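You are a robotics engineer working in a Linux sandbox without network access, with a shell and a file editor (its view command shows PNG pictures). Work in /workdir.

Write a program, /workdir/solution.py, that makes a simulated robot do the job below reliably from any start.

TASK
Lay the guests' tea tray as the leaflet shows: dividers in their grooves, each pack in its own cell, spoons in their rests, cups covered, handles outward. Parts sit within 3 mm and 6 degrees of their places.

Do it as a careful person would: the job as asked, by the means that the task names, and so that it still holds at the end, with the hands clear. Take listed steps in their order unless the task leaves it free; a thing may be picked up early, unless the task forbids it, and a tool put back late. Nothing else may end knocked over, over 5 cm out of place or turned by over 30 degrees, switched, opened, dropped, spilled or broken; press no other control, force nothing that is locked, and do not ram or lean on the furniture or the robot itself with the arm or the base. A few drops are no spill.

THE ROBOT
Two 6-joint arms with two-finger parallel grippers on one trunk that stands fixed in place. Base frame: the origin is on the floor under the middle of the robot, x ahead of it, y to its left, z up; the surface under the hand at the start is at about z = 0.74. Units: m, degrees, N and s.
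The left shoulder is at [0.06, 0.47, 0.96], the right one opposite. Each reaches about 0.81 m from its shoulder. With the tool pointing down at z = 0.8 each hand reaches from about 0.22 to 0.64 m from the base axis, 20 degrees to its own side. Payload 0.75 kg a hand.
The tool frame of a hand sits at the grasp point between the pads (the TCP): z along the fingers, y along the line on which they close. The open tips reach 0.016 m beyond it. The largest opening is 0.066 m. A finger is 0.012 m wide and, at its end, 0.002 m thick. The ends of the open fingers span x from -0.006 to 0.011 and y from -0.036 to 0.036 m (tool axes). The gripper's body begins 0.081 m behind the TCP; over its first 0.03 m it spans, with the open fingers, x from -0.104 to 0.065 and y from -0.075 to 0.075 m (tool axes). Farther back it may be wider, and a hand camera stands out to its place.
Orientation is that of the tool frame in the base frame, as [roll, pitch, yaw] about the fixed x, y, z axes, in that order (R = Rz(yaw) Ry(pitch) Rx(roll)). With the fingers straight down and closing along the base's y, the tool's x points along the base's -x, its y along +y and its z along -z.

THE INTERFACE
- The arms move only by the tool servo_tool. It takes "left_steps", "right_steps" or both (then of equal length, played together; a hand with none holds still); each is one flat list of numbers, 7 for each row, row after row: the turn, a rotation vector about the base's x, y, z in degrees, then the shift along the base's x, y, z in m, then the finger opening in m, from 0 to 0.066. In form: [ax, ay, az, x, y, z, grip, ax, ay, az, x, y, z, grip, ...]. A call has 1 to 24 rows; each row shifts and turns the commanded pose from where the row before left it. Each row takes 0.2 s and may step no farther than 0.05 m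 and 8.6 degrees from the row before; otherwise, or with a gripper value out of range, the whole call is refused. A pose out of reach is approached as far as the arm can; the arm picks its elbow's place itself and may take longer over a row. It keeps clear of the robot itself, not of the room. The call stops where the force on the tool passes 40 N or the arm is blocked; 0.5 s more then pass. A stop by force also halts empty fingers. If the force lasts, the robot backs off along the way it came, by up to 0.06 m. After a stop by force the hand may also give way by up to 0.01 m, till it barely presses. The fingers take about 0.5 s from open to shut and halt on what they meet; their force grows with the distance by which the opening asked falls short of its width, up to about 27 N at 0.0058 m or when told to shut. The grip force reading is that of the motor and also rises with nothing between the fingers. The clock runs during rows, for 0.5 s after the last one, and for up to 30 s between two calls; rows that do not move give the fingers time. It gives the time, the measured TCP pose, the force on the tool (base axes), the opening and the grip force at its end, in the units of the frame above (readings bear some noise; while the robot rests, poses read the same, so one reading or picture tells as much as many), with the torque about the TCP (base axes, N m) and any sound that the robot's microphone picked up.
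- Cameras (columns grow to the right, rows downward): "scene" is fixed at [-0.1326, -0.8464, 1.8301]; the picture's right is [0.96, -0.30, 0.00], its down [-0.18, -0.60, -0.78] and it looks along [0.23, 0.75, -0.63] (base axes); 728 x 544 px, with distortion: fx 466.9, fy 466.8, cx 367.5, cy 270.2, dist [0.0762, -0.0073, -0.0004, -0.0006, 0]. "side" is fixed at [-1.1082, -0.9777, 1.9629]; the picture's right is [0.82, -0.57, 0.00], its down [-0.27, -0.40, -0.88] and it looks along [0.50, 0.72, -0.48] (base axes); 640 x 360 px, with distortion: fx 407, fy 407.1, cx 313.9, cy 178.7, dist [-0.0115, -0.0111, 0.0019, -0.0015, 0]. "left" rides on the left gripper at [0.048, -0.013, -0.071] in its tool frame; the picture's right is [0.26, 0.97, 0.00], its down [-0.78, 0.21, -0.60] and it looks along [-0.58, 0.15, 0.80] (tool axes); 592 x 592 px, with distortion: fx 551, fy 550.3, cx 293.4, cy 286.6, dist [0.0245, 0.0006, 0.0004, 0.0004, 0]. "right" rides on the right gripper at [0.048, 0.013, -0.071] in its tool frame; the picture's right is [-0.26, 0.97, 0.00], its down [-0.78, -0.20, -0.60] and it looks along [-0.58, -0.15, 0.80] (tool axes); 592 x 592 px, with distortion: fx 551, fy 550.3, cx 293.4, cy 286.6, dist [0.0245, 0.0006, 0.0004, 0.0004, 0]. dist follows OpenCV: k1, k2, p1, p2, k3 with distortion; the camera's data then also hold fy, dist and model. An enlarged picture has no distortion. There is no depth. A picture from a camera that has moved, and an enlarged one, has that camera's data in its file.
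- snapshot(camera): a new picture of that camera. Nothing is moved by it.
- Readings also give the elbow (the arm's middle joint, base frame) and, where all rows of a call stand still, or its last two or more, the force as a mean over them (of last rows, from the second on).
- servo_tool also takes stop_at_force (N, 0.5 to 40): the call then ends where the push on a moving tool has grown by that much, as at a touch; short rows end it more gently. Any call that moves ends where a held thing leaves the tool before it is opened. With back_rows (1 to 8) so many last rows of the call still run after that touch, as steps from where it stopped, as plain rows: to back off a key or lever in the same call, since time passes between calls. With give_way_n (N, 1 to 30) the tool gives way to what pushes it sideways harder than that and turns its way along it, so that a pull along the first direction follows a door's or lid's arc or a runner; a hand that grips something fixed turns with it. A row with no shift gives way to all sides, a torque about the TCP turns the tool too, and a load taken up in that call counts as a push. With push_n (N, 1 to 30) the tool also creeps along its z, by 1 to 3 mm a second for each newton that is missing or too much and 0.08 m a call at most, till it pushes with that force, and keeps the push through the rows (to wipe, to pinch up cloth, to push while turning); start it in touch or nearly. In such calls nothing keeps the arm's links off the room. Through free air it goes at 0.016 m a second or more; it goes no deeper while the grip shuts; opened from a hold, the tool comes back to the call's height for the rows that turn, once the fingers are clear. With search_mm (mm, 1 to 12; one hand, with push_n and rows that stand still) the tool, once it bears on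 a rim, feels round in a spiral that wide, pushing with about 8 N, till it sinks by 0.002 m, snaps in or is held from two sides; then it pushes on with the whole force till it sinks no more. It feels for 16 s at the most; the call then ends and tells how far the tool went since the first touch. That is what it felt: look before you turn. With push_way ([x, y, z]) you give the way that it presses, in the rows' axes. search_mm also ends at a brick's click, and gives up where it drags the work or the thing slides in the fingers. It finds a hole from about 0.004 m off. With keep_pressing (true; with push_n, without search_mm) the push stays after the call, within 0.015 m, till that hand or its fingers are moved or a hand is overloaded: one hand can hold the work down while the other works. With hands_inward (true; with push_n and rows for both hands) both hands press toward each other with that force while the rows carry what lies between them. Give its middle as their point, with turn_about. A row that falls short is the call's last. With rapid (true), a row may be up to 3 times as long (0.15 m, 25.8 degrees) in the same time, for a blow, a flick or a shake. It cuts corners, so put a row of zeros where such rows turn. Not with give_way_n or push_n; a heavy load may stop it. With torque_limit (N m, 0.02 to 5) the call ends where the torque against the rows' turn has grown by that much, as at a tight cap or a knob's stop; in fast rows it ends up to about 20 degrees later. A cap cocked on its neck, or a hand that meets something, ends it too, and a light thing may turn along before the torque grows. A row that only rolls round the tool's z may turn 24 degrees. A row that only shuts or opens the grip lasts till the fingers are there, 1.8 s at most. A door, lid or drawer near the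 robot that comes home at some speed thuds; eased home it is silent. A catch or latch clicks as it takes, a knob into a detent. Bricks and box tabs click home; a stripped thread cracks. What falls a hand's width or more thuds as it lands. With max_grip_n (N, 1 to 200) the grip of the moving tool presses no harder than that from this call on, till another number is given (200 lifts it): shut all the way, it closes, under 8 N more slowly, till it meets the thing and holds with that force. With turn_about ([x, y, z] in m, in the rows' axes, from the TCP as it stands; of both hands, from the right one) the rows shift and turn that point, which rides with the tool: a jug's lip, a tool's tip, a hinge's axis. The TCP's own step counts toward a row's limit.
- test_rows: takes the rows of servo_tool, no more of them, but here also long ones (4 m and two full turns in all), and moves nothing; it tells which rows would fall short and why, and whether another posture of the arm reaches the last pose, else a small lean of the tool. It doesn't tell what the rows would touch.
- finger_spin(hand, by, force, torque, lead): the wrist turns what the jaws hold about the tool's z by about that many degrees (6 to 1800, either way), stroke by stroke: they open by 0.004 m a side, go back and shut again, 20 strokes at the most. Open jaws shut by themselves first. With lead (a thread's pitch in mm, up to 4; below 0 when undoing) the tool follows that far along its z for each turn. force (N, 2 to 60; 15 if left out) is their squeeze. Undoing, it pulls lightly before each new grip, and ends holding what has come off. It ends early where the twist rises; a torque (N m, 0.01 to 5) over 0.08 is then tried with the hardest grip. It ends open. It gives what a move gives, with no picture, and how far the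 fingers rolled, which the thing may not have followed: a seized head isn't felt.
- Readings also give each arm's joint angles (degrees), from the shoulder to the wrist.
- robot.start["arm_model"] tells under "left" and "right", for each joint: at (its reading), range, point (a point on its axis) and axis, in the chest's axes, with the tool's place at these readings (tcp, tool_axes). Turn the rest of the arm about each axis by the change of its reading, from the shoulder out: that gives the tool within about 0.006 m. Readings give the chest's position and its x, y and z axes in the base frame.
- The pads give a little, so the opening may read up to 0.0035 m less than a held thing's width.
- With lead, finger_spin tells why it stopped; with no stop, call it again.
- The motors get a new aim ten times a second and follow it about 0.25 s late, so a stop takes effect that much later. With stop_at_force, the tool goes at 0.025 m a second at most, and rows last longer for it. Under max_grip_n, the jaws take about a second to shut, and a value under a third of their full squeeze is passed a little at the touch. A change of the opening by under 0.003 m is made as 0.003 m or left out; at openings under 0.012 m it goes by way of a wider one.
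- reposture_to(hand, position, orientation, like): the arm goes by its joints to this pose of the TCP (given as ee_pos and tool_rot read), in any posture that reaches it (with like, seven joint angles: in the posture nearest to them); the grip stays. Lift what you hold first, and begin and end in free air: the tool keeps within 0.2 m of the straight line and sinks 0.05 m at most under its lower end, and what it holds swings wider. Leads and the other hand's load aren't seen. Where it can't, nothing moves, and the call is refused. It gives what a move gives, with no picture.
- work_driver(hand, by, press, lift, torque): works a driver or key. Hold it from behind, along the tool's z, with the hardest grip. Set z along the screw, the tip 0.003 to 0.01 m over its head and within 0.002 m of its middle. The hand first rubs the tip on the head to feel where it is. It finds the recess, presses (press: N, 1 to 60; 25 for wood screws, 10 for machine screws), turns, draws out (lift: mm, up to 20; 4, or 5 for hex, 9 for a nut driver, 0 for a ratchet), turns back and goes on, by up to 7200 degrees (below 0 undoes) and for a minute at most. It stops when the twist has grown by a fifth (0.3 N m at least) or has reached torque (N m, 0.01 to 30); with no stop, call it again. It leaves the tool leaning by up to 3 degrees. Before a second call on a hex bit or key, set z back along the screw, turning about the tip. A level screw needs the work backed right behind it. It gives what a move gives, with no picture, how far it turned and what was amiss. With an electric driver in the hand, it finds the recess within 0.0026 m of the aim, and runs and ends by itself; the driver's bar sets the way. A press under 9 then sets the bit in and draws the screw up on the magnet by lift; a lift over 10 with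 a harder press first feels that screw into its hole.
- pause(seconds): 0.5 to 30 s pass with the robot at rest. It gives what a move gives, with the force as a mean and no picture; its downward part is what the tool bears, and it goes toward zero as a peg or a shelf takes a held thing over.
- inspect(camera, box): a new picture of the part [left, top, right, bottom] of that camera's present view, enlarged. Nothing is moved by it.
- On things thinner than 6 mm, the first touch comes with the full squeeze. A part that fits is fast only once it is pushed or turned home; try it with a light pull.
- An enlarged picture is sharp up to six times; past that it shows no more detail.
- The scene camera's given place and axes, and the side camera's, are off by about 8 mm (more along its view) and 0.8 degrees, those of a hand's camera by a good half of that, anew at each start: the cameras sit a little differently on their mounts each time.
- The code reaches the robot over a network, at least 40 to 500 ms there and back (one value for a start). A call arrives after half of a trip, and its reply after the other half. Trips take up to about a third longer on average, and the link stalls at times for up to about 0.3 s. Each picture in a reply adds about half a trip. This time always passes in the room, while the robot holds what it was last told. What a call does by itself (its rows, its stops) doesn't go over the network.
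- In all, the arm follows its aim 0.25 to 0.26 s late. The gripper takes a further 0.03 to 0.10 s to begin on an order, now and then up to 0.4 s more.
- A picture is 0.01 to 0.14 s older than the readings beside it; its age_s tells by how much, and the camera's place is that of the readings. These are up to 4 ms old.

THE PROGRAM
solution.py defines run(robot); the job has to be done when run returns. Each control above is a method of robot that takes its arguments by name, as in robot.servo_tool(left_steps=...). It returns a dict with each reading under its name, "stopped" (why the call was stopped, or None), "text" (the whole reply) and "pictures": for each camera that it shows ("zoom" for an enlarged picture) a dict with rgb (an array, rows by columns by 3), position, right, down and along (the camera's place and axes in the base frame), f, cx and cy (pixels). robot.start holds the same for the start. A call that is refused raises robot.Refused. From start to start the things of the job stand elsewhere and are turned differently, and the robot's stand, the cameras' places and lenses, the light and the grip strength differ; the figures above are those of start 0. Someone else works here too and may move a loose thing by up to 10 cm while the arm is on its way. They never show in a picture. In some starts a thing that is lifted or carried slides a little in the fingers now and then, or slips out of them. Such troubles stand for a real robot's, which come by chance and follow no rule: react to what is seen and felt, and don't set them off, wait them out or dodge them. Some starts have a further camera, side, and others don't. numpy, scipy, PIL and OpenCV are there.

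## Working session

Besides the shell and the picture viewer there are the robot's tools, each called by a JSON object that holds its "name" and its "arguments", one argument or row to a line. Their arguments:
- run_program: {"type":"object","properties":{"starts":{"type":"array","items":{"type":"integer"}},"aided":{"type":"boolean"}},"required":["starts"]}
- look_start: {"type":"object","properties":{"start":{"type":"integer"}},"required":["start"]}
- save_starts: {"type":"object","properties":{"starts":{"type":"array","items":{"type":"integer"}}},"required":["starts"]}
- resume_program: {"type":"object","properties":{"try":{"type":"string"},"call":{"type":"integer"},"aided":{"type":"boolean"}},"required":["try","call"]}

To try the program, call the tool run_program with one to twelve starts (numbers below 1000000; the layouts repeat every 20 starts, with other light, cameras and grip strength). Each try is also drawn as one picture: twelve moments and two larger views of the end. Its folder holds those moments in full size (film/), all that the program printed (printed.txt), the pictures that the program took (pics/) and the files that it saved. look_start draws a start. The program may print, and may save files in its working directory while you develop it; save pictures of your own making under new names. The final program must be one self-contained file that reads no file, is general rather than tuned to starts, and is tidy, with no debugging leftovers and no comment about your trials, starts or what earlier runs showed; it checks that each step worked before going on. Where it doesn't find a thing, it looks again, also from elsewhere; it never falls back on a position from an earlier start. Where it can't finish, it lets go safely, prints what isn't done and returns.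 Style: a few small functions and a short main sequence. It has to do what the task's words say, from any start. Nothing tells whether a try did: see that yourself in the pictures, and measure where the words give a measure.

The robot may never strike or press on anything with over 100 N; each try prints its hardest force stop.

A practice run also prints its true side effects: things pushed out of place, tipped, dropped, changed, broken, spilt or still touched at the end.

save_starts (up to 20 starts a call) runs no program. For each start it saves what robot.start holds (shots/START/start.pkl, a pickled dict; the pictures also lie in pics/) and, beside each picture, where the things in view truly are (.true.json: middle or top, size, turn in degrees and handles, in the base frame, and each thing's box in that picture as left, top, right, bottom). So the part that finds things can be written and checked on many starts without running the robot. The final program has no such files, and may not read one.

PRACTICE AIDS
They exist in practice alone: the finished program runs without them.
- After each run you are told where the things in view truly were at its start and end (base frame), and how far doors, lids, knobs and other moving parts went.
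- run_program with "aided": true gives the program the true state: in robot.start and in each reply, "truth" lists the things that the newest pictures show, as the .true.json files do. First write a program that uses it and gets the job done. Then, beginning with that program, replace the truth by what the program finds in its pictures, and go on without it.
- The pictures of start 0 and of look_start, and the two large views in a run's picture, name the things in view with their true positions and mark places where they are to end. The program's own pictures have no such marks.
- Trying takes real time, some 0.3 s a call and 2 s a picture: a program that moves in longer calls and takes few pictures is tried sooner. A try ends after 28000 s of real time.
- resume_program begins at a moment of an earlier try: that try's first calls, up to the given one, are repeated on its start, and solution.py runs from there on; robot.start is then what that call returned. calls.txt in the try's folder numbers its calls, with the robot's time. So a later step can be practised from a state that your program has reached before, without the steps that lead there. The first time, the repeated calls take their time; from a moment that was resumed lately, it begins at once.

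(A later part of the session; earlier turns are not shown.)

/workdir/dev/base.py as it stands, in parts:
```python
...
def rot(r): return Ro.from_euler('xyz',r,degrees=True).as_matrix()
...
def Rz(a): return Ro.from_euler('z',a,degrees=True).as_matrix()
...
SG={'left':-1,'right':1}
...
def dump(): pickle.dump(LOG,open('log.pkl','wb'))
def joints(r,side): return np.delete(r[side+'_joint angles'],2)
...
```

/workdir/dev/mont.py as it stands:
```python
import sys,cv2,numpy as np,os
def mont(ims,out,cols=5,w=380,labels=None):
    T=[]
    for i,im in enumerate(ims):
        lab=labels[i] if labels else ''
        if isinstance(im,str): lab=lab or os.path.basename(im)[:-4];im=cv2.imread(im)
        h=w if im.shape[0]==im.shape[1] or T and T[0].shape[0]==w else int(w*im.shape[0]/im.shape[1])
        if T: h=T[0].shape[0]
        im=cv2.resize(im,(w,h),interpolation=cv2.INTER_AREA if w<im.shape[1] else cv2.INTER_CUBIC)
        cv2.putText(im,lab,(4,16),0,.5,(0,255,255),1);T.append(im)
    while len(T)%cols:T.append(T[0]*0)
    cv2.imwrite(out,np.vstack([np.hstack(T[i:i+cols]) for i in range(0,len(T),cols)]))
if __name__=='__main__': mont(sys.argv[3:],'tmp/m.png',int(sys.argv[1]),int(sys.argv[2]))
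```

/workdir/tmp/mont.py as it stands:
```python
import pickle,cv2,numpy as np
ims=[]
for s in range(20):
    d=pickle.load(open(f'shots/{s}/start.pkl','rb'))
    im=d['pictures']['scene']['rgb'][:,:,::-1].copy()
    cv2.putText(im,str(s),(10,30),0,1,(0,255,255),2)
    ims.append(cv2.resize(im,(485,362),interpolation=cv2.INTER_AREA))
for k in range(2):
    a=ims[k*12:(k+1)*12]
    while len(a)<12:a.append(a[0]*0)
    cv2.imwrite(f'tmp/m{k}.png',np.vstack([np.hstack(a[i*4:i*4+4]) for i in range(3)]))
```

View /workdir/tmp/m1.png

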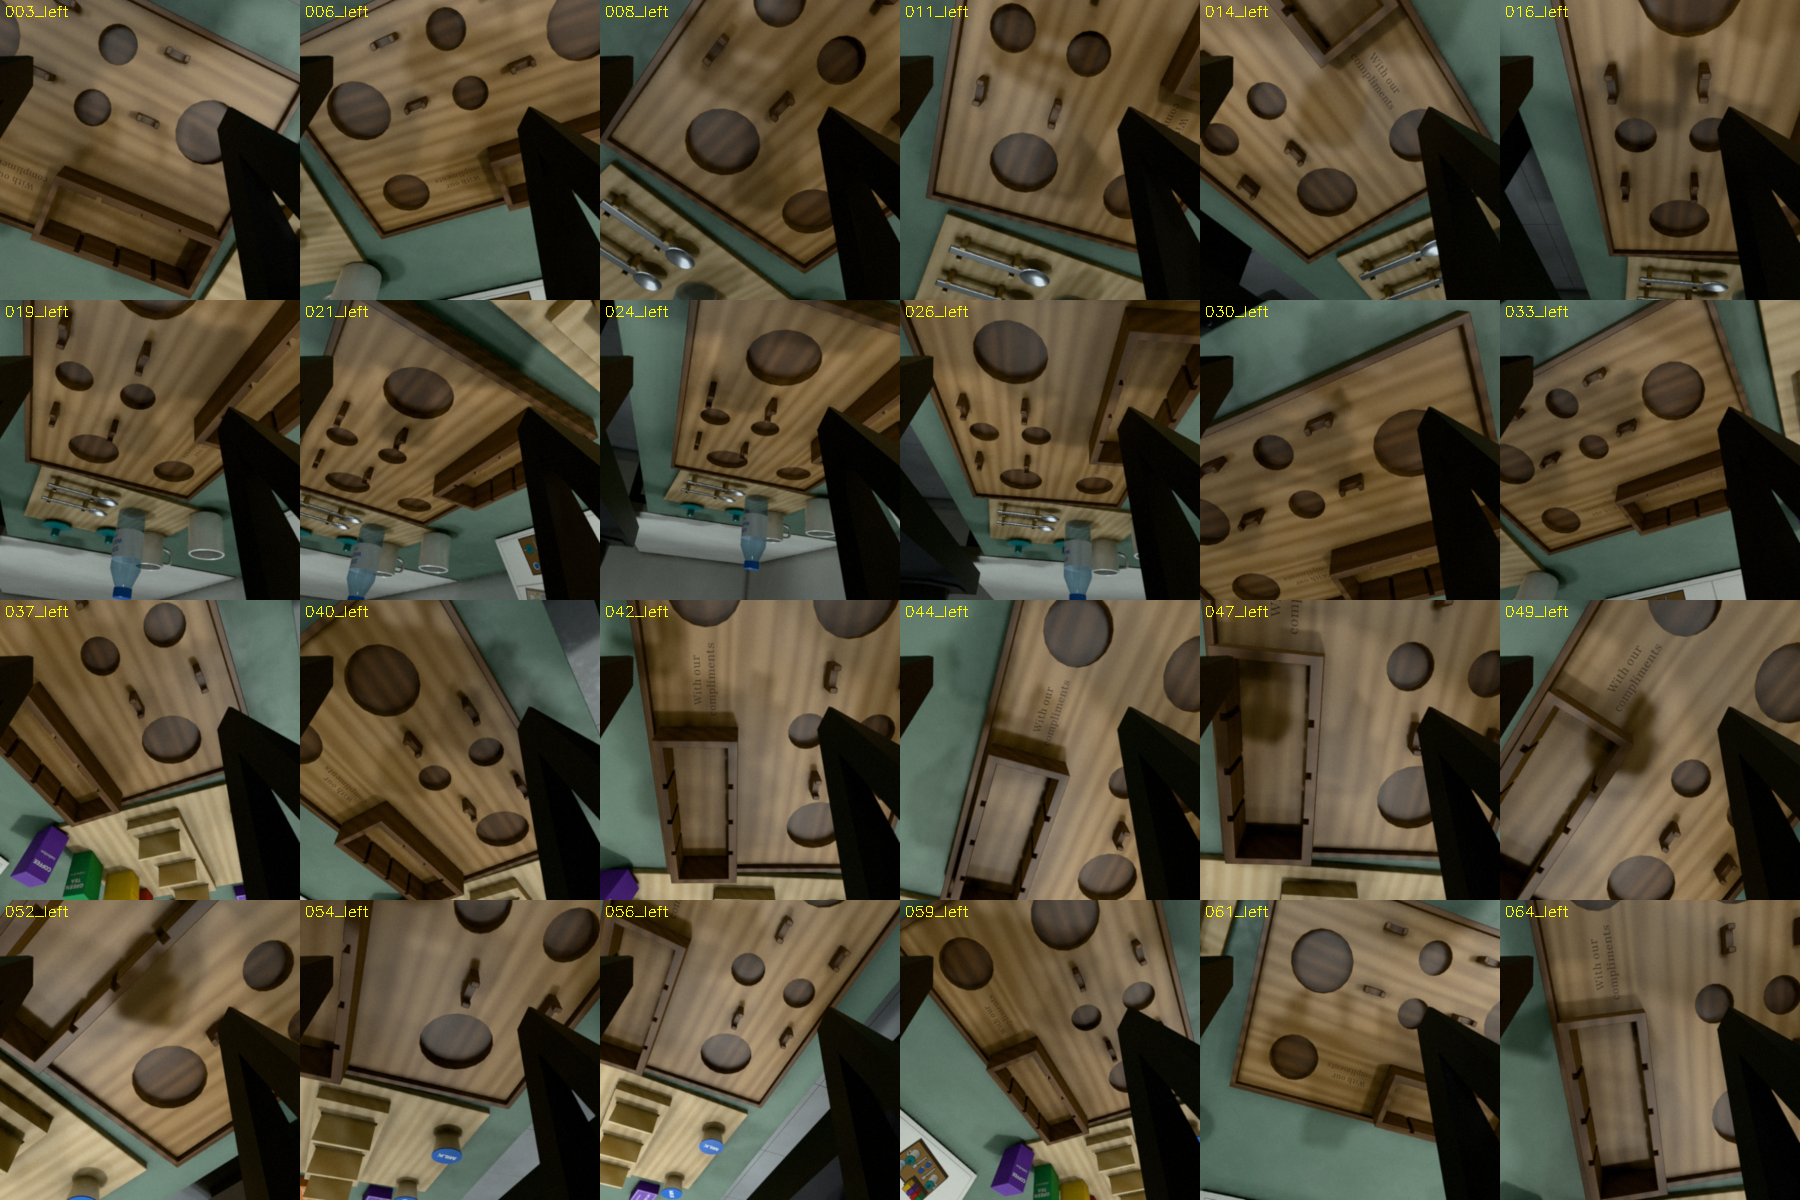

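View /workdir/tmp/m.png

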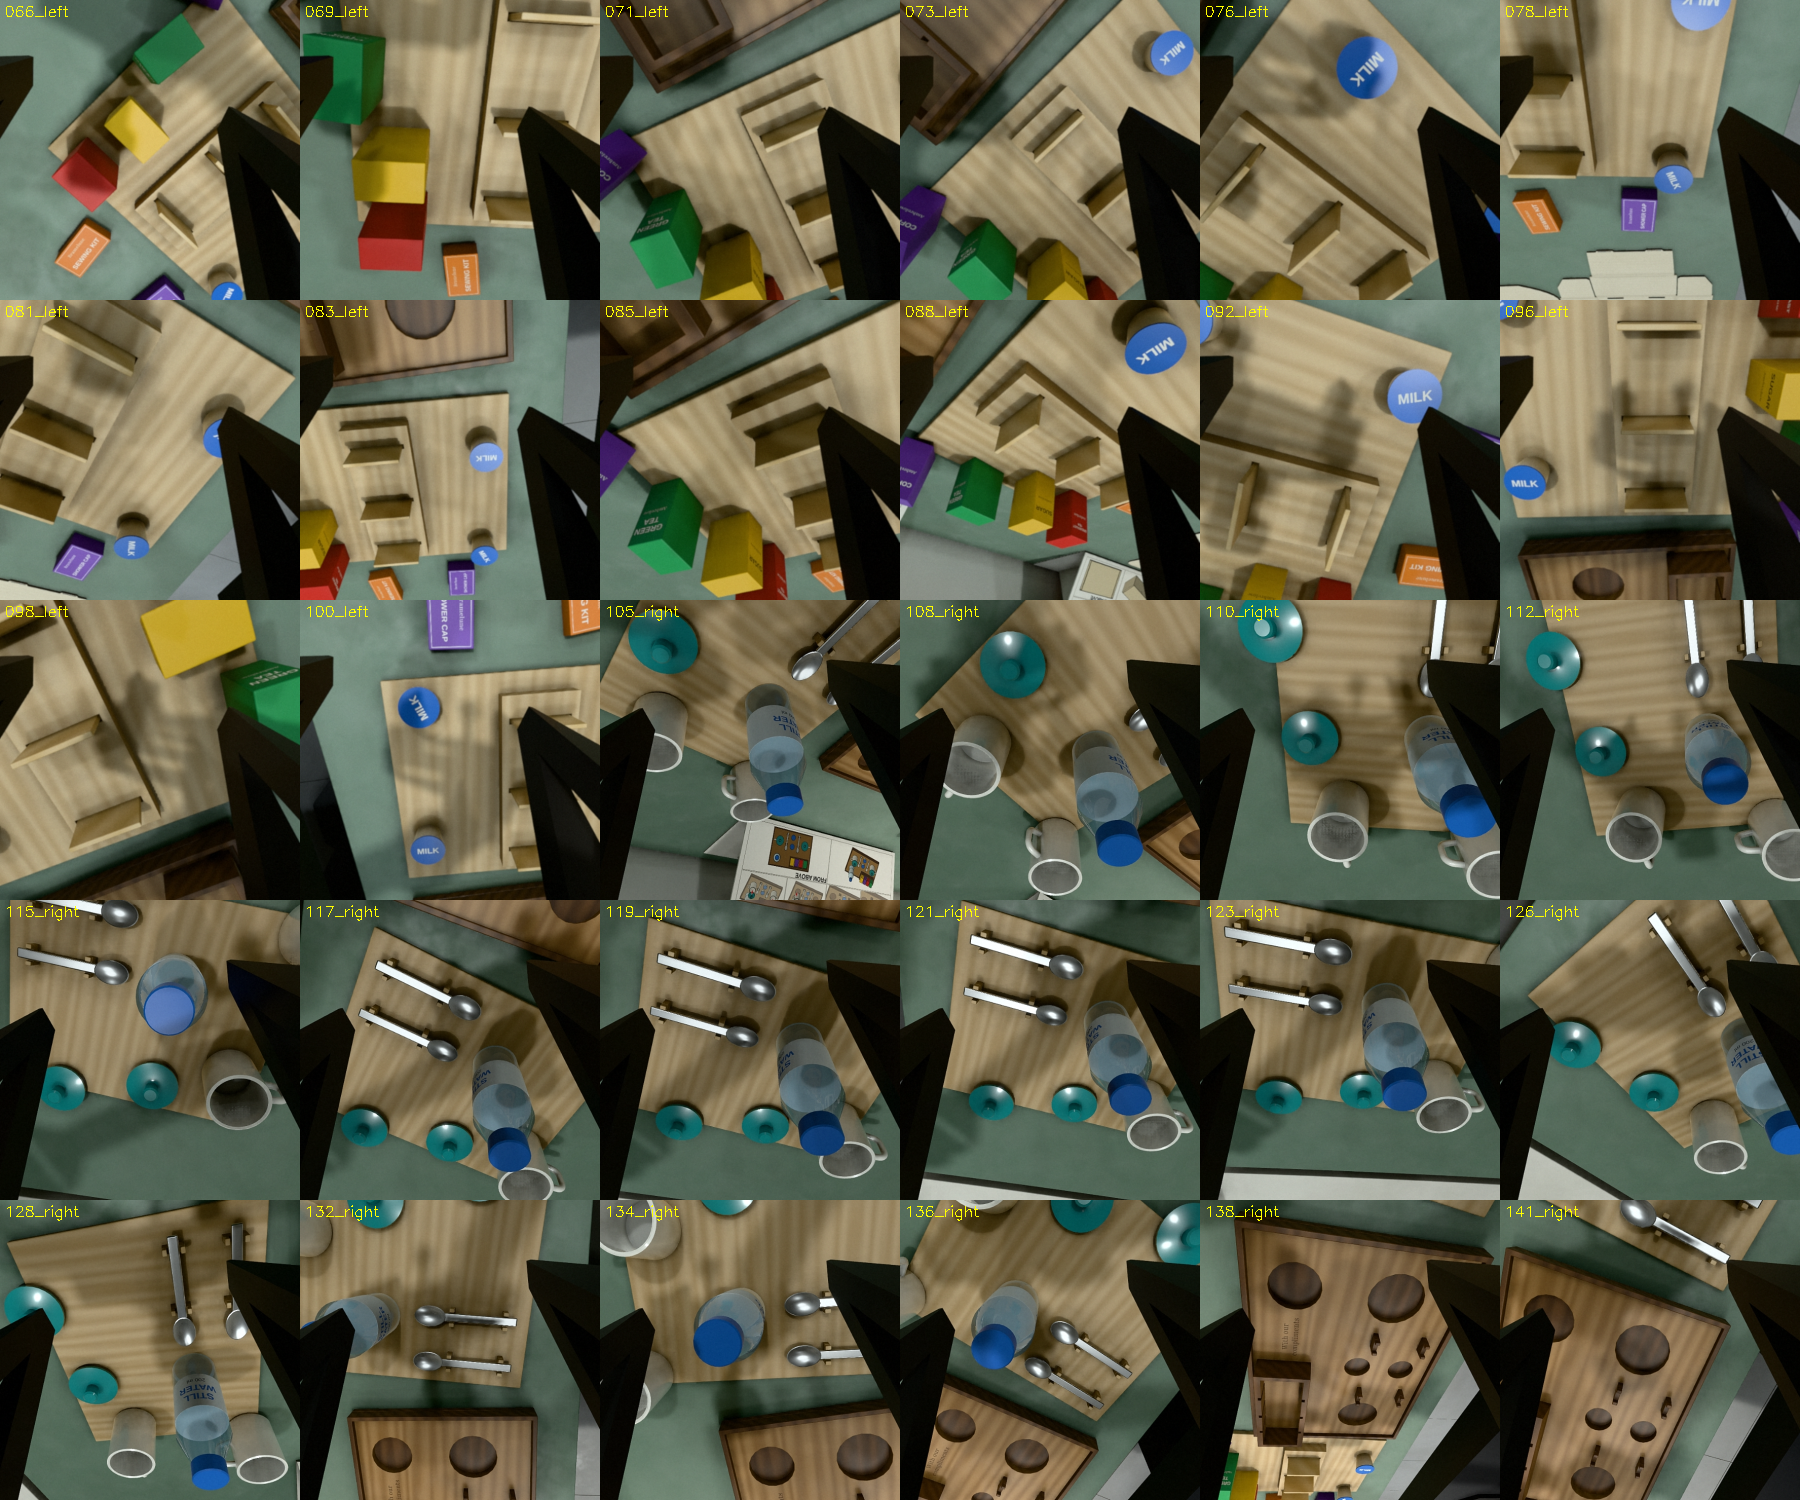

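```bash
cd /workdir; python3 - <<'E'
import cv2,numpy as np
im=cv2.imread('tmp/leaf.png')
S=3.5
src=np.float32([[882,1077],[1284,1173],[1215.5,1451],[822,1349]])
dst=np.float32([[0,0],[340,0],[340,240],[0,240]])*S+30
o=cv2.warpPerspective(im,cv2.getPerspectiveTransform(src,np.float32(dst)),(int(340*S+60),int(240*S+60)),flags=cv2.INTER_CUBIC)
o=(255*(o/255.)**.6).astype(np.uint8)
for x in range(-170,171,10):
    u=int((x+170)*S+30);cv2.line(o,(u,20),(u,30),(0,0,255));
    if x%20==0: cv2.putText(o,str(x),(u-15,15),0,.45,(0,0,255))
for y in range(-120,121,10):
    v=int((120-y)*S+30);cv2.line(o,(24,v),(30,v),(0,0,255))
    if y%20==0: cv2.putText(o,str(y),(0,v),0,.4,(0,0,255))
cv2.imwrite('tmp/a.png',o)
E
python3 dev/mont.py 2 800 runs/004_start6/pics/047_left.png runs/004_start6/pics/011_left.png
```

```text
(no output)
```

View /workdir/tmp/a.png

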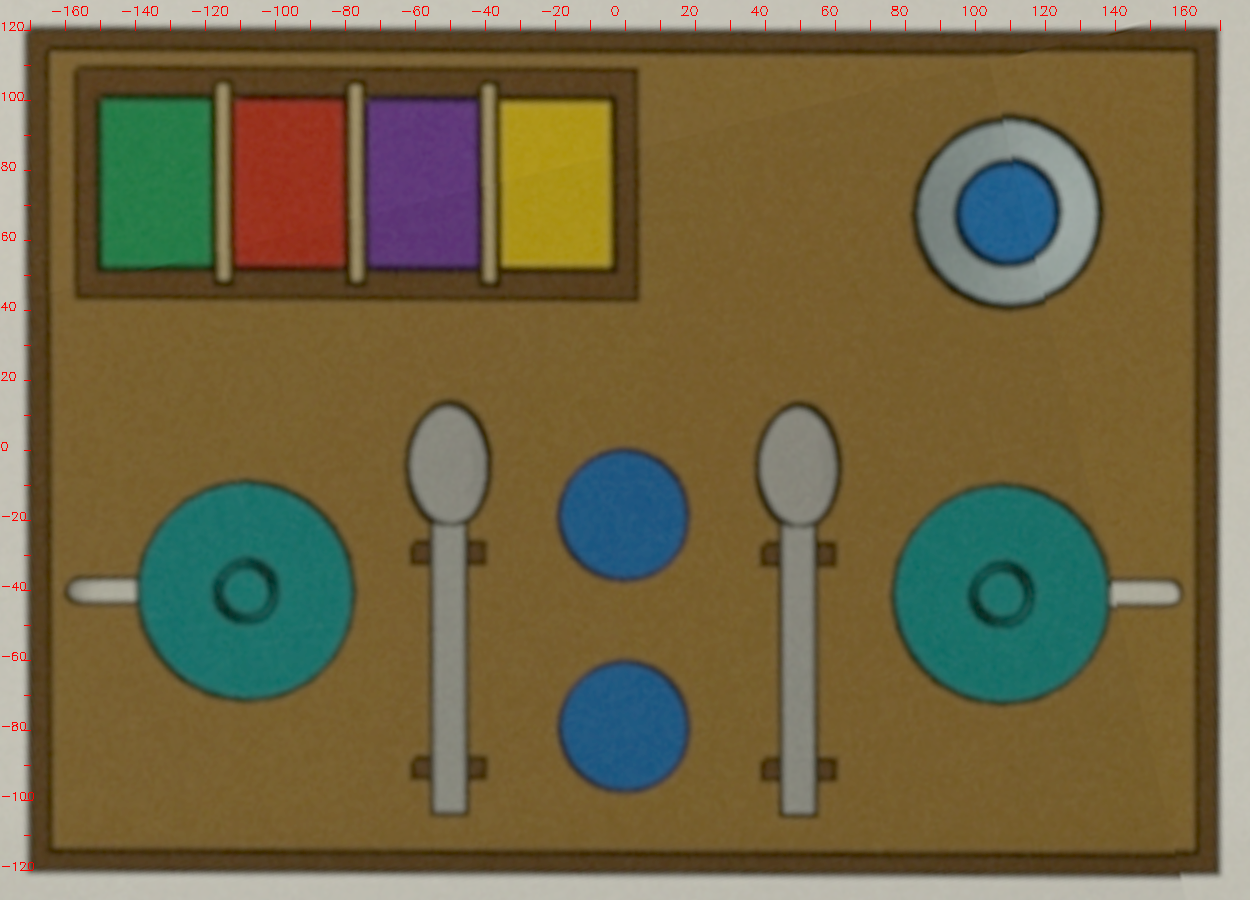

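View /workdir/tmp/m.png

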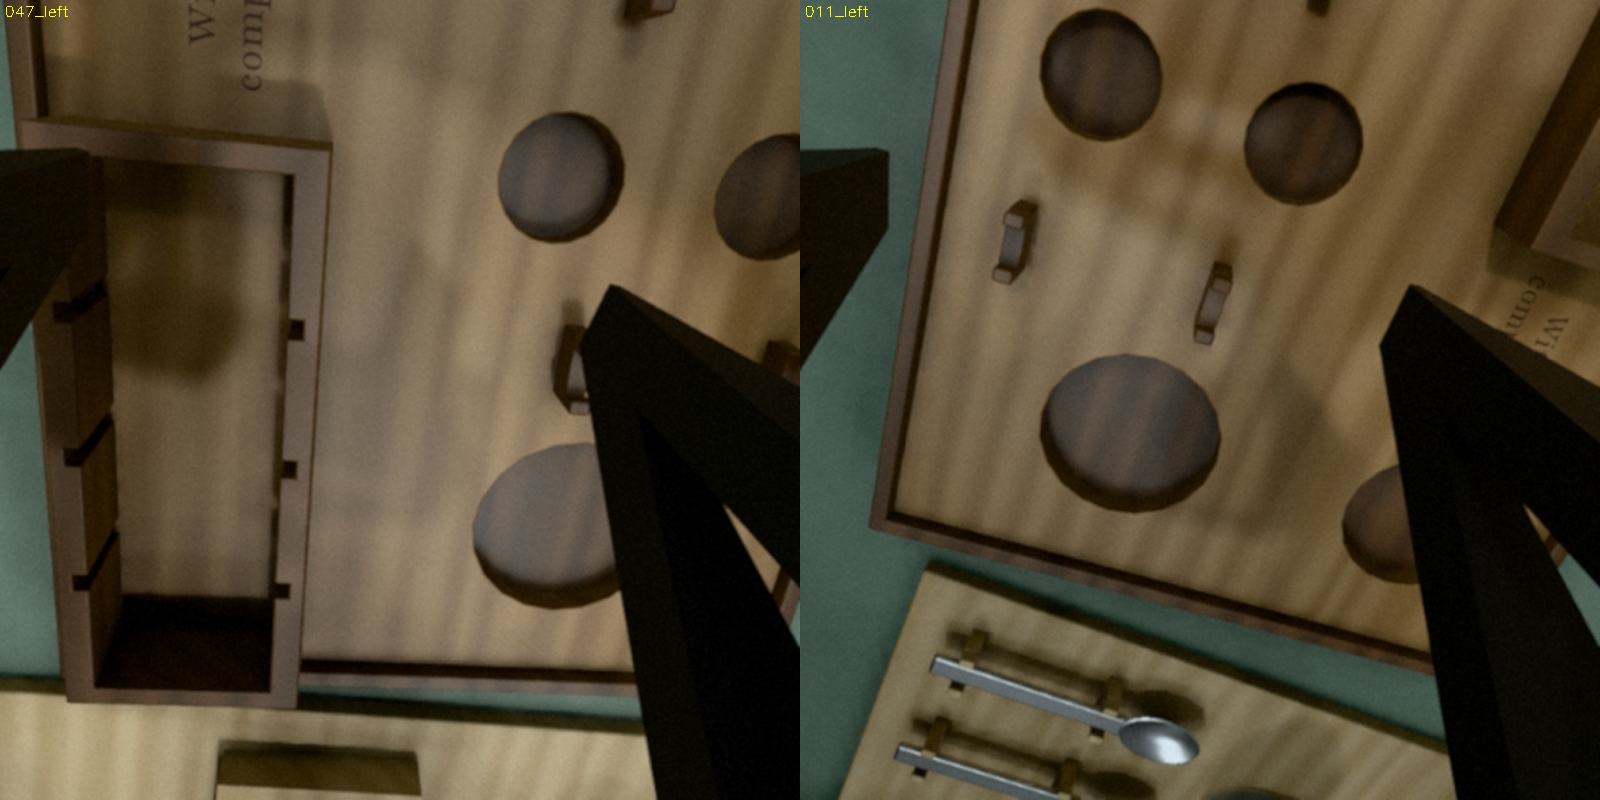

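```bash
cd /workdir; cat > dev/fit0.py <<'E'
"""offline edge fitter (units m)"""
import sys;sys.path.insert(0,'/workdir/dev')
from base import *
import cv2,glob
from mont import mont
def T_(R=np.eye(3),p=(0,0,0)):
    T=np.eye(4);T[:3,:3]=R;T[:3,3]=p;return T
def inv(T): return T_(T[:3,:3].T,-T[:3,:3].T@T[:3,3])
def app(T,P): return P@T[:3,:3].T+T[:3,3]
def ex(x): return T_(cv2.Rodrigues(np.array(x[:3],float))[0],x[3:6])
def lg(T): return np.r_[Ro.from_matrix(T[:3,:3]).as_rotvec(),T[:3,3]]
def orth(R):
    u,_,v=np.linalg.svd(R);return u@v
class View:
    def __init__(s,f,c=None):
        s.name=os.path.basename(f)[:-4];s.bgr=cv2.imread(f)
        c=c or json.load(open(f[:-3]+'json'));s.c=c
        s.read=T_(orth(np.array([c['right'],c['down'],c['along']]).T),c['position']);s.T=s.read.copy()
        s.f=np.array([c['f'],c.get('fy',c['f'])]);s.c0=np.array([c['cx'],c['cy']]);s.d=np.array(c.get('dist',np.zeros(5)))
        s.im=np.log(cv2.GaussianBlur(s.bgr.astype(np.float32),(0,0),.8)+25)
        s.mask=np.zeros(s.bgr.shape[:2],np.uint8)
    def pc(s,Q):
        z=np.maximum(Q[...,2],1e-3);x,y=Q[...,0]/z,Q[...,1]/z;r=x*x+y*y;k=1+s.d[0]*r+s.d[1]*np.minimum(r,1)**2
        return np.stack([x*k+2*s.d[2]*x*y+s.d[3]*(r+2*x*x),y*k+s.d[2]*(r+2*y*y)+2*s.d[3]*x*y],-1)*s.f+s.c0
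    def proj(s,P,T=None): return s.pc(app(inv(s.T if T is None else T),P))
    def ray(s,u):
        K=np.array([[s.f[0],0,s.c0[0]],[0,s.f[1],s.c0[1]],[0,0,1]])
        x=cv2.undistortPoints(np.array(u,float).reshape(-1,1,2),K,s.d)[:,0]
        return np.c_[x,np.ones(len(x))]@s.T[:3,:3].T
    def hit(s,u,z):
        d=s.ray(u);return s.T[:3,3]+d*((z-s.T[2,3])/d[:,2])[:,None]
def line(a,b,n):
    a,b=np.array(a,float),np.array(b,float);t=(np.arange(n)[:,None]+1)/(n+1)
    return np.c_[a+(b-a)*t,np.tile((b-a)/np.linalg.norm(b-a),(n,1))]
def circle(x,y,z,r,n):
    a=(np.arange(n)+.3)*2*np.pi/n;c,s=np.cos(a),np.sin(a)
    return np.c_[x+r*c,y+r*s,z+0*a,-s,c,0*a]
def rect(x0,x1,y0,y1,z,n,m):
    return np.vstack([line((x0,y0,z),(x1,y0,z),n),line((x1,y0,z),(x1,y1,z),m),line((x1,y1,z),(x0,y1,z),n),line((x0,y1,z),(x0,y0,z),m)])
def boxedges(x0,x1,y0,y1,z0,z1,n,m,k):
    return np.vstack([rect(x0,x1,y0,y1,z0,n,m),rect(x0,x1,y0,y1,z1,n,m)]+[line((x,y,z0),(x,y,z1),k) for x in(x0,x1) for y in(y0,y1)])
def hidden(P,eye,boxes,eps=.0004):
    if not len(boxes): return np.zeros(len(P),bool)
    B=np.array(boxes).reshape(-1,3,2);d=(eye-P)[:,None,:];d=np.where(np.abs(d)<1e-9,1e-9,d)
    a=(B[None,:,:,0]+eps-P[:,None])/d;b=(B[None,:,:,1]-eps-P[:,None])/d
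    lo=np.minimum(a,b).max(2);hi=np.maximum(a,b).min(2)
    return ((hi>np.maximum(lo,0))&(lo<1)).any(1)
def normals(v,E,T=None):
    Tc=inv(v.T if T is None else T);Q=app(Tc,E[:,:3])
    u=v.pc(Q);t=v.pc(app(Tc,E[:,:3]+1e-4*E[:,3:6]))-u;t/=np.linalg.norm(t,axis=1)[:,None]+1e-12
    h,w=v.mask.shape;ok=(Q[:,2]>.02)&(u>4).all(1)&(u<[w-5,h-5]).all(1)
    ui=np.clip(u,0,[w-1,h-1]).astype(int);ok&=v.mask[ui[:,1],ui[:,0]]==0
    return u,np.c_[-t[:,1],t[:,0]],ok
def profile(v,u,n,R):
    s=np.arange(-R-1,R+2);t=np.c_[n[:,1],-n[:,0]];I=[]
    for k in(-2,0,2):
        m=(u[:,None]+s[None,:,None]*n[:,None]+k*t[:,None]).astype(np.float32)
        I.append(cv2.remap(v.im,m[...,0],m[...,1],cv2.INTER_LINEAR,borderMode=cv2.BORDER_REPLICATE))
    M=(I[0]+I[1]+I[2])/3
    g=np.linalg.norm(M[:,2:]-M[:,:-2],axis=2);gt=np.linalg.norm(I[2]-I[0],axis=2)[:,1:-1]
    return np.maximum(g-.5*gt,0)
def search(v,u,n,sig):
    R=int(3*sig+2);g=profile(v,u,n,R);s=np.arange(-R+1,R)
    c=g[:,1:-1];pk=(c>=g[:,2:])&(c>g[:,:-2])
    w=pk*(c/(c+.15))**2*np.exp(-.5*(s/(1.3*sig))**2);j=w.argmax(1);i=np.arange(len(u))
    a,b,d=g[i,j],g[i,j+1],g[i,j+2]
    return s[j]+np.clip(.5*(a-d)/(a-2*b+d-1e-9),-.5,.5),pk[i,j]*(b/(b+.15))**2
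def fitcam(v,E,boxes,T,sigs,pri=None):
    """T camera in model frame"""
    T0=T
    for sig in sigs:
        u,n,ok=normals(v,E,T);ok&=~hidden(E[:,:3],T[:3,3],boxes)
        if ok.sum()<10: return T,0
        u,n=u[ok],n[ok];d,w=search(v,u,n,sig);Q=app(inv(T),E[ok,:3])
        gq=np.c_[n*v.f/Q[:,2:],-(n*v.f*Q[:,:2]).sum(1)/Q[:,2]**2]
        J=-np.c_[np.cross(Q,gq),gq];x=np.zeros(6)
        for _ in range(4):
            ww=w/(1+((d-J@x)/(.6*sig))**2)**2/sig**2
            x=np.linalg.solve(J.T@(J*ww[:,None])+np.diag([1/.02**2]*3+[1/.004**2]*3),J.T@(ww*d))
        T=T@ex(x)
    return T,(w*np.exp(-.5*((d-J@x)/1.)**2)).sum()/(len(w)+30)
def draw(v,E,boxes=(),T=None,s=1,im=None,col=(0,255,255)):
    T=v.T if T is None else T
    im=cv2.resize((255*(v.bgr/255)**.7).astype(np.uint8),None,fx=s,fy=s,interpolation=cv2.INTER_CUBIC) if im is None else im
    u,n,ok=normals(v,E,T);ok&=~hidden(E[:,:3],T[:3,3],boxes)
    for p in u[ok]: cv2.circle(im,tuple(np.int32(((p+.5)*s-.5)*16)),14,col,-1,cv2.LINE_AA,4)
    return im
def fingermask(vs):
    m=np.percentile([v.bgr.max(2) for v in vs],85,axis=0)<45
    m=cv2.morphologyEx(m.astype(np.uint8),cv2.MORPH_CLOSE,np.ones((41,41)))
    m=cv2.dilate(m,np.ones((13,13)))
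    for v in vs: v.mask=m
def load(run):
    L=pickle.load(open(run+'/log.pkl','rb'));S=[l for l in L if l['kind']=='snap']
    fs=[f for f in sorted(glob.glob(run+'/pics/*.png')) if '/000_' not in f];vs=[]
    for l,f in zip(S,fs):
        v=View(f);v.l=l;v.side=l['side'];v.q=joints(l['arm'],v.side);v.tool=T_(rot(l['arm'][v.side+'_tool_rot']),l['arm'][v.side+'_ee_pos']);vs.append(v)
    return L,vs
TP=dict(rim=5,zr=20,zf=12,cx0=-156.5,cx1=3.5,cy0=43.5,cy1=108.5,ix0=-151,ix1=-2,iy0=51,iy1=101,zc=50,
 bx=110,by=68,br=28,ux=108,uy=-40,ur=29,my0=-18,my1=-78,mr=17,gw=2.5,gy0=47,gy1=105,g0=-114.5,g1=-76.5,g2=-38.5,
 sx=50,sy0=-29,sy1=-91,sl=10.5,si=5.6,sw=3,sz=26,sz1=22)
def tray(p,fine=True):
    p={k:v/1000 for k,v in p.items()};g=type('o',(),p)
    E=[rect(-.17,.17,-.12,.12,g.zr,50,36),rect(-.17,.17,-.12,.12,0,50,36),rect(-.17+g.rim,.17-g.rim,-.12+g.rim,.12-g.rim,g.zr,50,36),rect(-.17+g.rim,.17-g.rim,-.12+g.rim,.12-g.rim,g.zf,50,36),
       boxedges(g.cx0,g.cx1,g.cy0,g.cy1,g.zf,g.zc,30,14,8),rect(g.ix0,g.ix1,g.iy0,g.iy1,g.zc,24,12),
       circle(g.bx,g.by,g.zf,g.br,50),circle(g.ux,g.uy,g.zf,g.ur,50),circle(-g.ux,g.uy,g.zf,g.ur,50),circle(0,g.my0,g.zf,g.mr,36),circle(0,g.my1,g.zf,g.mr,36)]
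    B=[(-.17,.17,-.12,.12,0,g.zf),(-.17,-.17+g.rim,-.12,.12,0,g.zr),(.17-g.rim,.17,-.12,.12,0,g.zr),(-.17,.17,-.12,-.12+g.rim,0,g.zr),(-.17,.17,.12-g.rim,.12,0,g.zr),
       (g.cx0,g.cx1,g.cy0,g.iy0,0,g.zc),(g.cx0,g.cx1,g.iy1,g.cy1,0,g.zc),(g.cx0,g.ix0,g.cy0,g.cy1,0,g.zc),(g.ix1,g.cx1,g.cy0,g.cy1,0,g.zc)]
    if fine:
        for x in(g.g0,g.g1,g.g2):
            for a,b in((g.gy0,g.iy0),(g.gy1,g.iy1)):
                E+=[line((x-g.gw,a,g.zc),(x-g.gw,b,g.zc),2),line((x+g.gw,a,g.zc),(x+g.gw,b,g.zc),2),line((x-g.gw,a,g.zc),(x+g.gw,a,g.zc),2)]
        for x in(-g.sx,g.sx):
            for y in(g.sy0,g.sy1):
                for s in(-1,1):
                    a,b=sorted([x+s*g.si,x+s*g.sl]);E+=[rect(a,b,y-g.sw,y+g.sw,g.sz,2,2)]+[line((x+s*g.sl,y+k*g.sw,g.zf),(x+s*g.sl,y+k*g.sw,g.sz),4) for k in(-1,1)];B.append((a,b,y-g.sw,y+g.sw,0,g.sz))
                E.append(rect(x-g.sl,x+g.sl,y-g.sw,y+g.sw,g.zf,5,2));B.append((x-g.sl,x+g.sl,y-g.sw,y+g.sw,0,g.sz1))
                E+=[line((x-g.si,y+k*g.sw,g.sz1),(x+g.si,y+k*g.sw,g.sz1),3) for k in(-1,1)]
    return np.vstack(E),B
E
cat > dev/f1.py <<'E'
from fit0 import *
L,vs=load('runs/004_start6')
for s in SG: fingermask([v for v in vs if v.side==s])
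W=T_(Rz(-90),(.378,.139,.74));E,B=tray(TP,False)
use=vs[:24]+vs[-8:];rng=np.random.default_rng(0);out={};ims=[]
for v in use:
    best=(None,0);last=np.zeros(6)
    for k in range(25):
        x=np.r_[rng.normal(0,.04,3),rng.normal(0,.004,3)]*(k>0)
        T,sc=fitcam(v,E[::2],B,inv(W)@v.tool@ex(x)@inv(v.tool)@v.read,[14,14,10,8,5,3,2])
        if sc>best[1]: best=(T,sc)
    T,sc=fitcam(v,E,B,best[0],[3,2,2,1.5,1.5]);out[v.name]=T
    e=lg(inv(v.tool)@W@T@inv(v.read)@v.tool)
    print(v.name,round(sc,2),v.q,np.degrees(e[:3]).round(1),(e[3:]*1000).round(1));ims.append(draw(v,E,B,T))
pickle.dump(out,open('tmp/cams6.pkl','wb'));mont(ims[::3],'tmp/m.png',4,450)
E
time python3 dev/f1.py
```

```text
003_left 0.32 [38.2 21.2 88.6 17.9 84.8 47.8] [2.2 0.9 4.7] [-0.8  2.7 -0.2]
006_left 0.3 [51.9 18.2 89.9  2.5 78.6 18.4] [ 1.4 -0.2  4.3] [-2.  -1.6  2.5]
008_left 0.35 [55.9 29.  82.4  0.3 78.1 -4.3] [ 3.2 -3.8  4.6] [0.5 4.9 4.2]
011_left 0.31 [ 53.6  28.4  80.4  -4.7  83.6 -28.6] [ 1.3 -1.4  4.6] [-7.2  3.3  3.9]
014_left 0.3 [ 45.8  33.4  69.5 -11.1  78.8 -90.1] [-1.4 -1.1  4.4] [-6.3  6.6  3.5]
016_left 0.33 [ 43.   10.6 114.7   1.4  56.5 -61.2] [ 0.2 -1.   4. ] [-4.4  6.4  1.5]
019_left 0.32 [ 29.3   1.  123.7  18.8  47.9 -63.3] [-0.5 -1.5  3.6] [-0.   5.6  4.8]
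021_left 0.27 [ 14.3 -10.  140.   21.6  43.2 -68.4] [-1.3 -1.3  3. ] [-1.2  2.1  6.7]
024_left 0.31 [ 12.4 -10.9 142.   33.6  47.1 -94.4] [-1.9 -0.8  3.3] [-1.8  3.8  6.6]
026_left 0.3 [ 14.6   4.2 118.7  19.8  58.3 -94.2] [-0.9 -0.6  4.2] [-0.4  9.   0.9]
030_left 0.29 [ 49.    6.  118.8   3.4  63.5  12.1] [3.4 0.9 4.6] [-2.5  4.8  0. ]
033_left 0.27 [ 44.1  -5.6 119.1   1.1  69.2   6. ] [-0.  -0.5  4.5] [-1.8 -3.9  0.7]
037_left 0.33 [ 54.7  17.8  92.2  -2.3  70.8 109.8] [0.2 2.2 3.5] [ 4.3  3.1 -2.8]
040_left 0.28 [ 63.7  30.7  75.4   0.8  73.7 109.6] [1.1 2.4 4. ] [2.4 4.9 5. ]
042_left 0.22 [ 44.8  36.4  66.1   6.8  73.  123.6] [1.1 1.9 3.3] [0.7 7.2 4.7]
044_left 0.35 [ 39.7  38.1  64.   12.5  66.3 132.7] [1.  2.5 4.2] [-1.4  8.4 -1.3]
047_left 0.34 [ 36.9  26.1  89.4  13.8  59.2 115.2] [ 1.1 -0.4  3.8] [5.  6.7 4.7]
049_left 0.28 [ 39.4  26.   89.1  13.5  46.6 145.4] [-0.4  1.   3.4] [0.5 5.3 0.8]
052_left 0.29 [ 35.   22.6  96.5   3.   54.1 158.9] [ 1.  -0.7  3.9] [ 3.9 11.9  3.4]
054_left 0.25 [ 46.   29.   85.3  -4.4  71.2 145.5] [-1.8 -0.6  3.7] [7.3 6.2 6.5]
056_left 0.31 [ 48.6  30.6  64.8  -0.5  84.8 154. ] [-0.7  0.2  4.1] [8.8 9.2 3.3]
059_left 0.26 [ 57.3  41.2  45.9  -1.   93.6 110.7] [1.  1.1 4.1] [6.7 3.9 1. ]
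061_left 0.33 [ 50.   41.2  46.4  14.5 102.4  59.6] [2.1 1.  5. ] [-0.7  2.1  3.2]
064_left 0.31 [34.4 29.6 79.2 23.3 67.4 99.1] [ 1.4 -0.4  4. ] [4.9 4.8 5.1]
138_right 0.33 [ 45.4  41.2  49.5   7.   89.1 -71.1] [-0.8  0.4  1.6] [1.1 0.6 2.1]
141_right 0.38 [ 57.6  40.1  48.  -11.2 100.4 -69.8] [-1.7  0.3  1.4] [ 1.5 -3.6  0.1]
143_right 0.36 [ 61.4  40.6  51.7  -4.9  94.4 -45.4] [-1.1 -0.3  1.8] [ 1.2 -1.1  3.7]
145_right 0.38 [ 60.7  40.6  53.1   1.2  88.5 -48. ] [-1.2 -0.2  1.8] [ 3.2 -0.8  2.8]
147_right 0.33 [ 65.7  36.8  59.9   1.8  83.2 -14.8] [-0.3 -0.6  1.4] [ 3.1 -1.2  4.2]
150_right 0.31 [64.2 39.6 45.9  1.  96.8 -6.7] [0.8 0.8 1.9] [-4.3  1.7  1.9]
152_right 0.33 [65.  46.5 39.4 -0.7 91.6 25.1] [ 0.9 -0.3  1.8] [-2.6  1.3  3.2]
154_right 0.31 [65.7 26.  71.5  1.  83.9 26.1] [ 1.4 -1.3  1.7] [-1.3  2.4  7.9]
real	0m20.681s
user	0m20.198s
sys	0m0.506s
```

View /workdir/tmp/m.png

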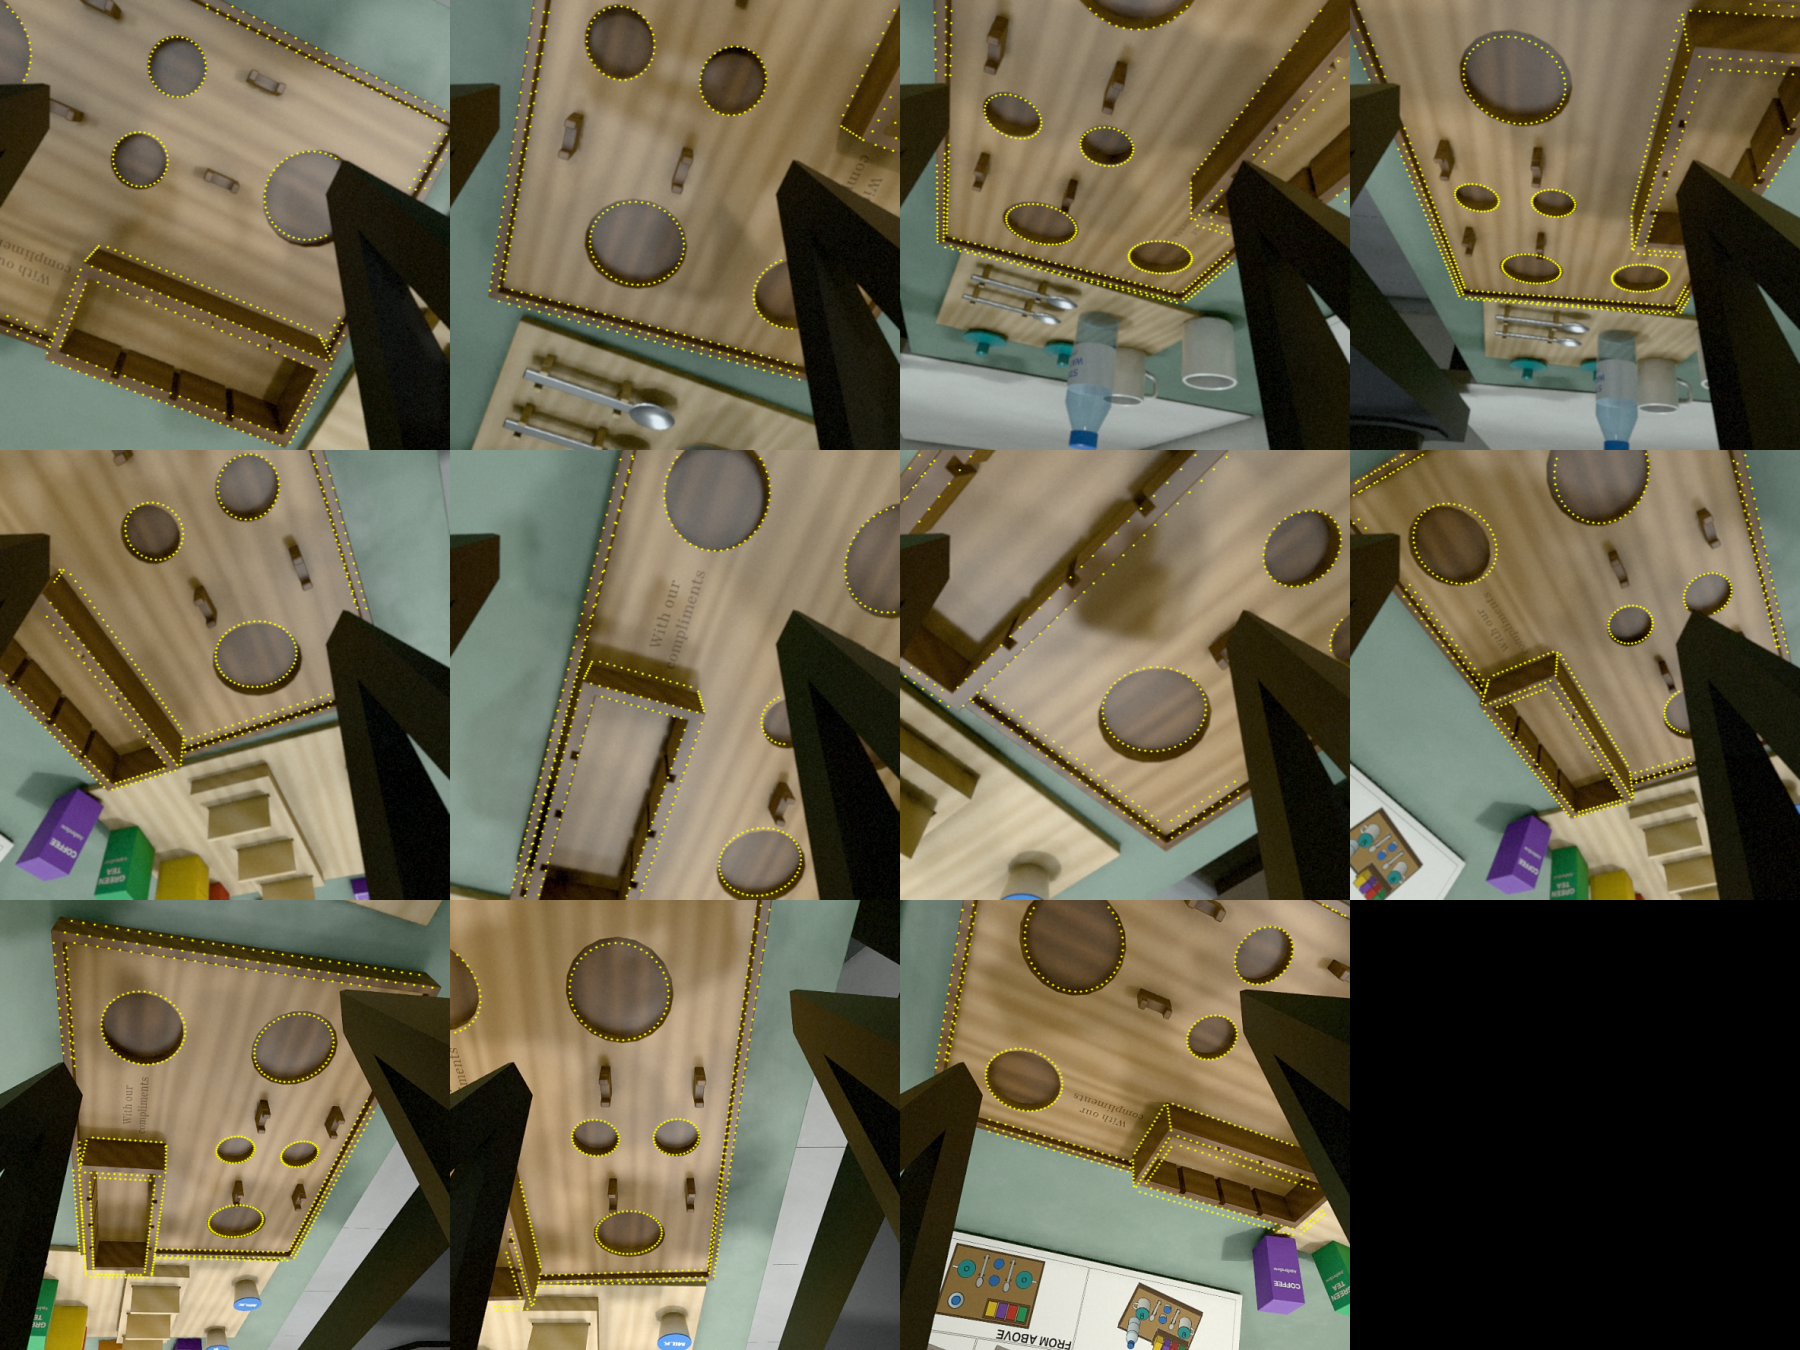

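```bash
cd /workdir; cat >> dev/fit0.py <<'E'
def bundle(vs,Ts,model,P,free,sigs,cams=True,pri=3.,quiet=False):
    P=dict(P);K=len(free)
    for sig in sigs:
        E,B=model(P)[:2];D=[(model({**P,k:P[k]+.01})[0][:,:3]-E[:,:3])/.01 for k in free]
        obs=[]
        for v in vs:
            T=Ts[v.name];u,n,ok=normals(v,E,T);ok&=~hidden(E[:,:3],T[:3,3],B)
            if ok.sum()<6: continue
            u,n=u[ok],n[ok];d,w=search(v,u,n,sig);Q=app(inv(T),E[ok,:3])
            gq=np.c_[n*v.f/Q[:,2:],-(n*v.f*Q[:,:2]).sum(1)/Q[:,2]**2]
            obs.append((v,d,w,-np.c_[np.cross(Q,gq),gq]*cams,np.array([(gq@T[:3,:3].T*a[ok]).sum(1) for a in D]).T))
        N=K+6*len(obs);x=np.zeros(N)
        for _ in range(4):
            H=np.diag([1/pri**2]*K+([1/.02**2]*3+[1/.004**2]*3)*len(obs));g=np.zeros(N);sc=[]
            for i,(v,d,w,Jc,Jp) in enumerate(obs):
                ix=np.r_[:K,K+6*i:K+6*i+6];J=np.c_[Jp,Jc];r=d-J@x[ix];ww=w/(1+(r/(.6*sig))**2)**2/sig**2
                H[np.ix_(ix,ix)]+=J.T@(J*ww[:,None]);g[ix]+=J.T@(ww*d);sc.append((w*np.exp(-.5*r**2)).mean())
            x=np.linalg.solve(H,g)
        for i,k in enumerate(free): P[k]+=x[i]
        for i,o in enumerate(obs): Ts[o[0].name]=Ts[o[0].name]@ex(x[K+6*i:K+6*i+6])
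    sd=np.sqrt(np.diag(np.linalg.inv(H)))
    if not quiet: print('score',np.mean(sc).round(3),' '.join(f'{k}={P[k]:.2f}({sd[i]:.2f})' for i,k in enumerate(free)))
    return P
E
cat > dev/f2.py <<'E'
from fit0 import *
L,vs=load('runs/004_start6')
for s in SG: fingermask([v for v in vs if v.side==s])
use=vs[:24]+vs[-8:];Ts=pickle.load(open('tmp/cams6.pkl','rb'))
P=dict(TP,zf=16,zr=24,ur=31.5,sz=30,sz1=26)
for T in Ts.values(): T[2,3]+=.003
free='rim zr zf cx0 cx1 cy0 cy1 ix0 ix1 iy0 iy1 bx by br ux uy ur my0 my1 mr'.split()
P=bundle(use,Ts,lambda p:tray(p,False),P,free,[6,6,5,5,4,4,3,3,2,2,1.5,1.5,1,1])
P['zf']+=0
f2='gw gy0 gy1 g0 g1 g2 sx sy0 sy1 sl si sw sz sz1'.split()
P=bundle(use,Ts,tray,P,f2,[5,5,4,3,3,2,2],cams=False)
P=bundle(use,Ts,tray,P,free+f2,[2,1.5,1.5,1,1,1,1])
pickle.dump((P,Ts),open('tmp/tray6.pkl','wb'))
E,B=tray(P)
mont([draw(v,E,B,Ts[v.name],1.5) for v in (use[16],use[3],use[10],use[24])],'tmp/m.png',2,888)
E
time python3 dev/f2.py
```

```text
score 0.507 rim=5.75(0.03) zr=26.30(0.07) zf=20.55(0.06) cx0=-155.89(0.13) cx1=3.74(0.05) cy0=43.39(0.05) cy1=109.32(0.07) ix0=-155.88(0.13) ix1=-1.92(0.09) iy0=51.39(0.07) iy1=101.46(0.07) bx=110.19(0.06) by=68.04(0.06) br=26.87(0.04) ux=108.10(0.04) uy=-40.19(0.04) ur=30.93(0.02) my0=-18.11(0.05) my1=-78.20(0.05) mr=16.83(0.02)
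score 0.468 gw=2.45(0.11) gy0=47.27(0.13) gy1=105.50(0.17) g0=-114.10(0.20) g1=-76.26(0.20) g2=-38.29(0.16) sx=50.12(0.06) sy0=-29.03(0.05) sy1=-90.24(0.05) sl=9.91(0.07) si=5.92(0.14) sw=2.90(0.04) sz=33.99(0.16) sz1=21.05(0.30)
score 0.472 rim=5.77(0.03) zr=26.20(0.07) zf=20.50(0.06) cx0=-155.88(0.12) cx1=3.74(0.05) cy0=43.33(0.05) cy1=109.19(0.07) ix0=-155.87(0.13) ix1=-2.00(0.08) iy0=51.25(0.07) iy1=101.36(0.07) bx=110.20(0.06) by=67.98(0.06) br=26.87(0.04) ux=108.15(0.04) uy=-40.25(0.04) ur=30.95(0.02) my0=-18.18(0.04) my1=-78.27(0.05) mr=16.84(0.02) gw=2.41(0.06) gy0=47.13(0.09) gy1=105.35(0.11) g0=-114.29(0.13) g1=-76.33(0.12) g2=-38.30(0.10) sx=50.15(0.04) sy0=-29.10(0.04) sy1=-90.30(0.04) sl=9.95(0.04) si=5.92(0.09) sw=2.87(0.02) sz=33.93(0.11) sz1=20.94(0.18)
real	0m9.995s
user	0m10.758s
sys	0m0.359s
```

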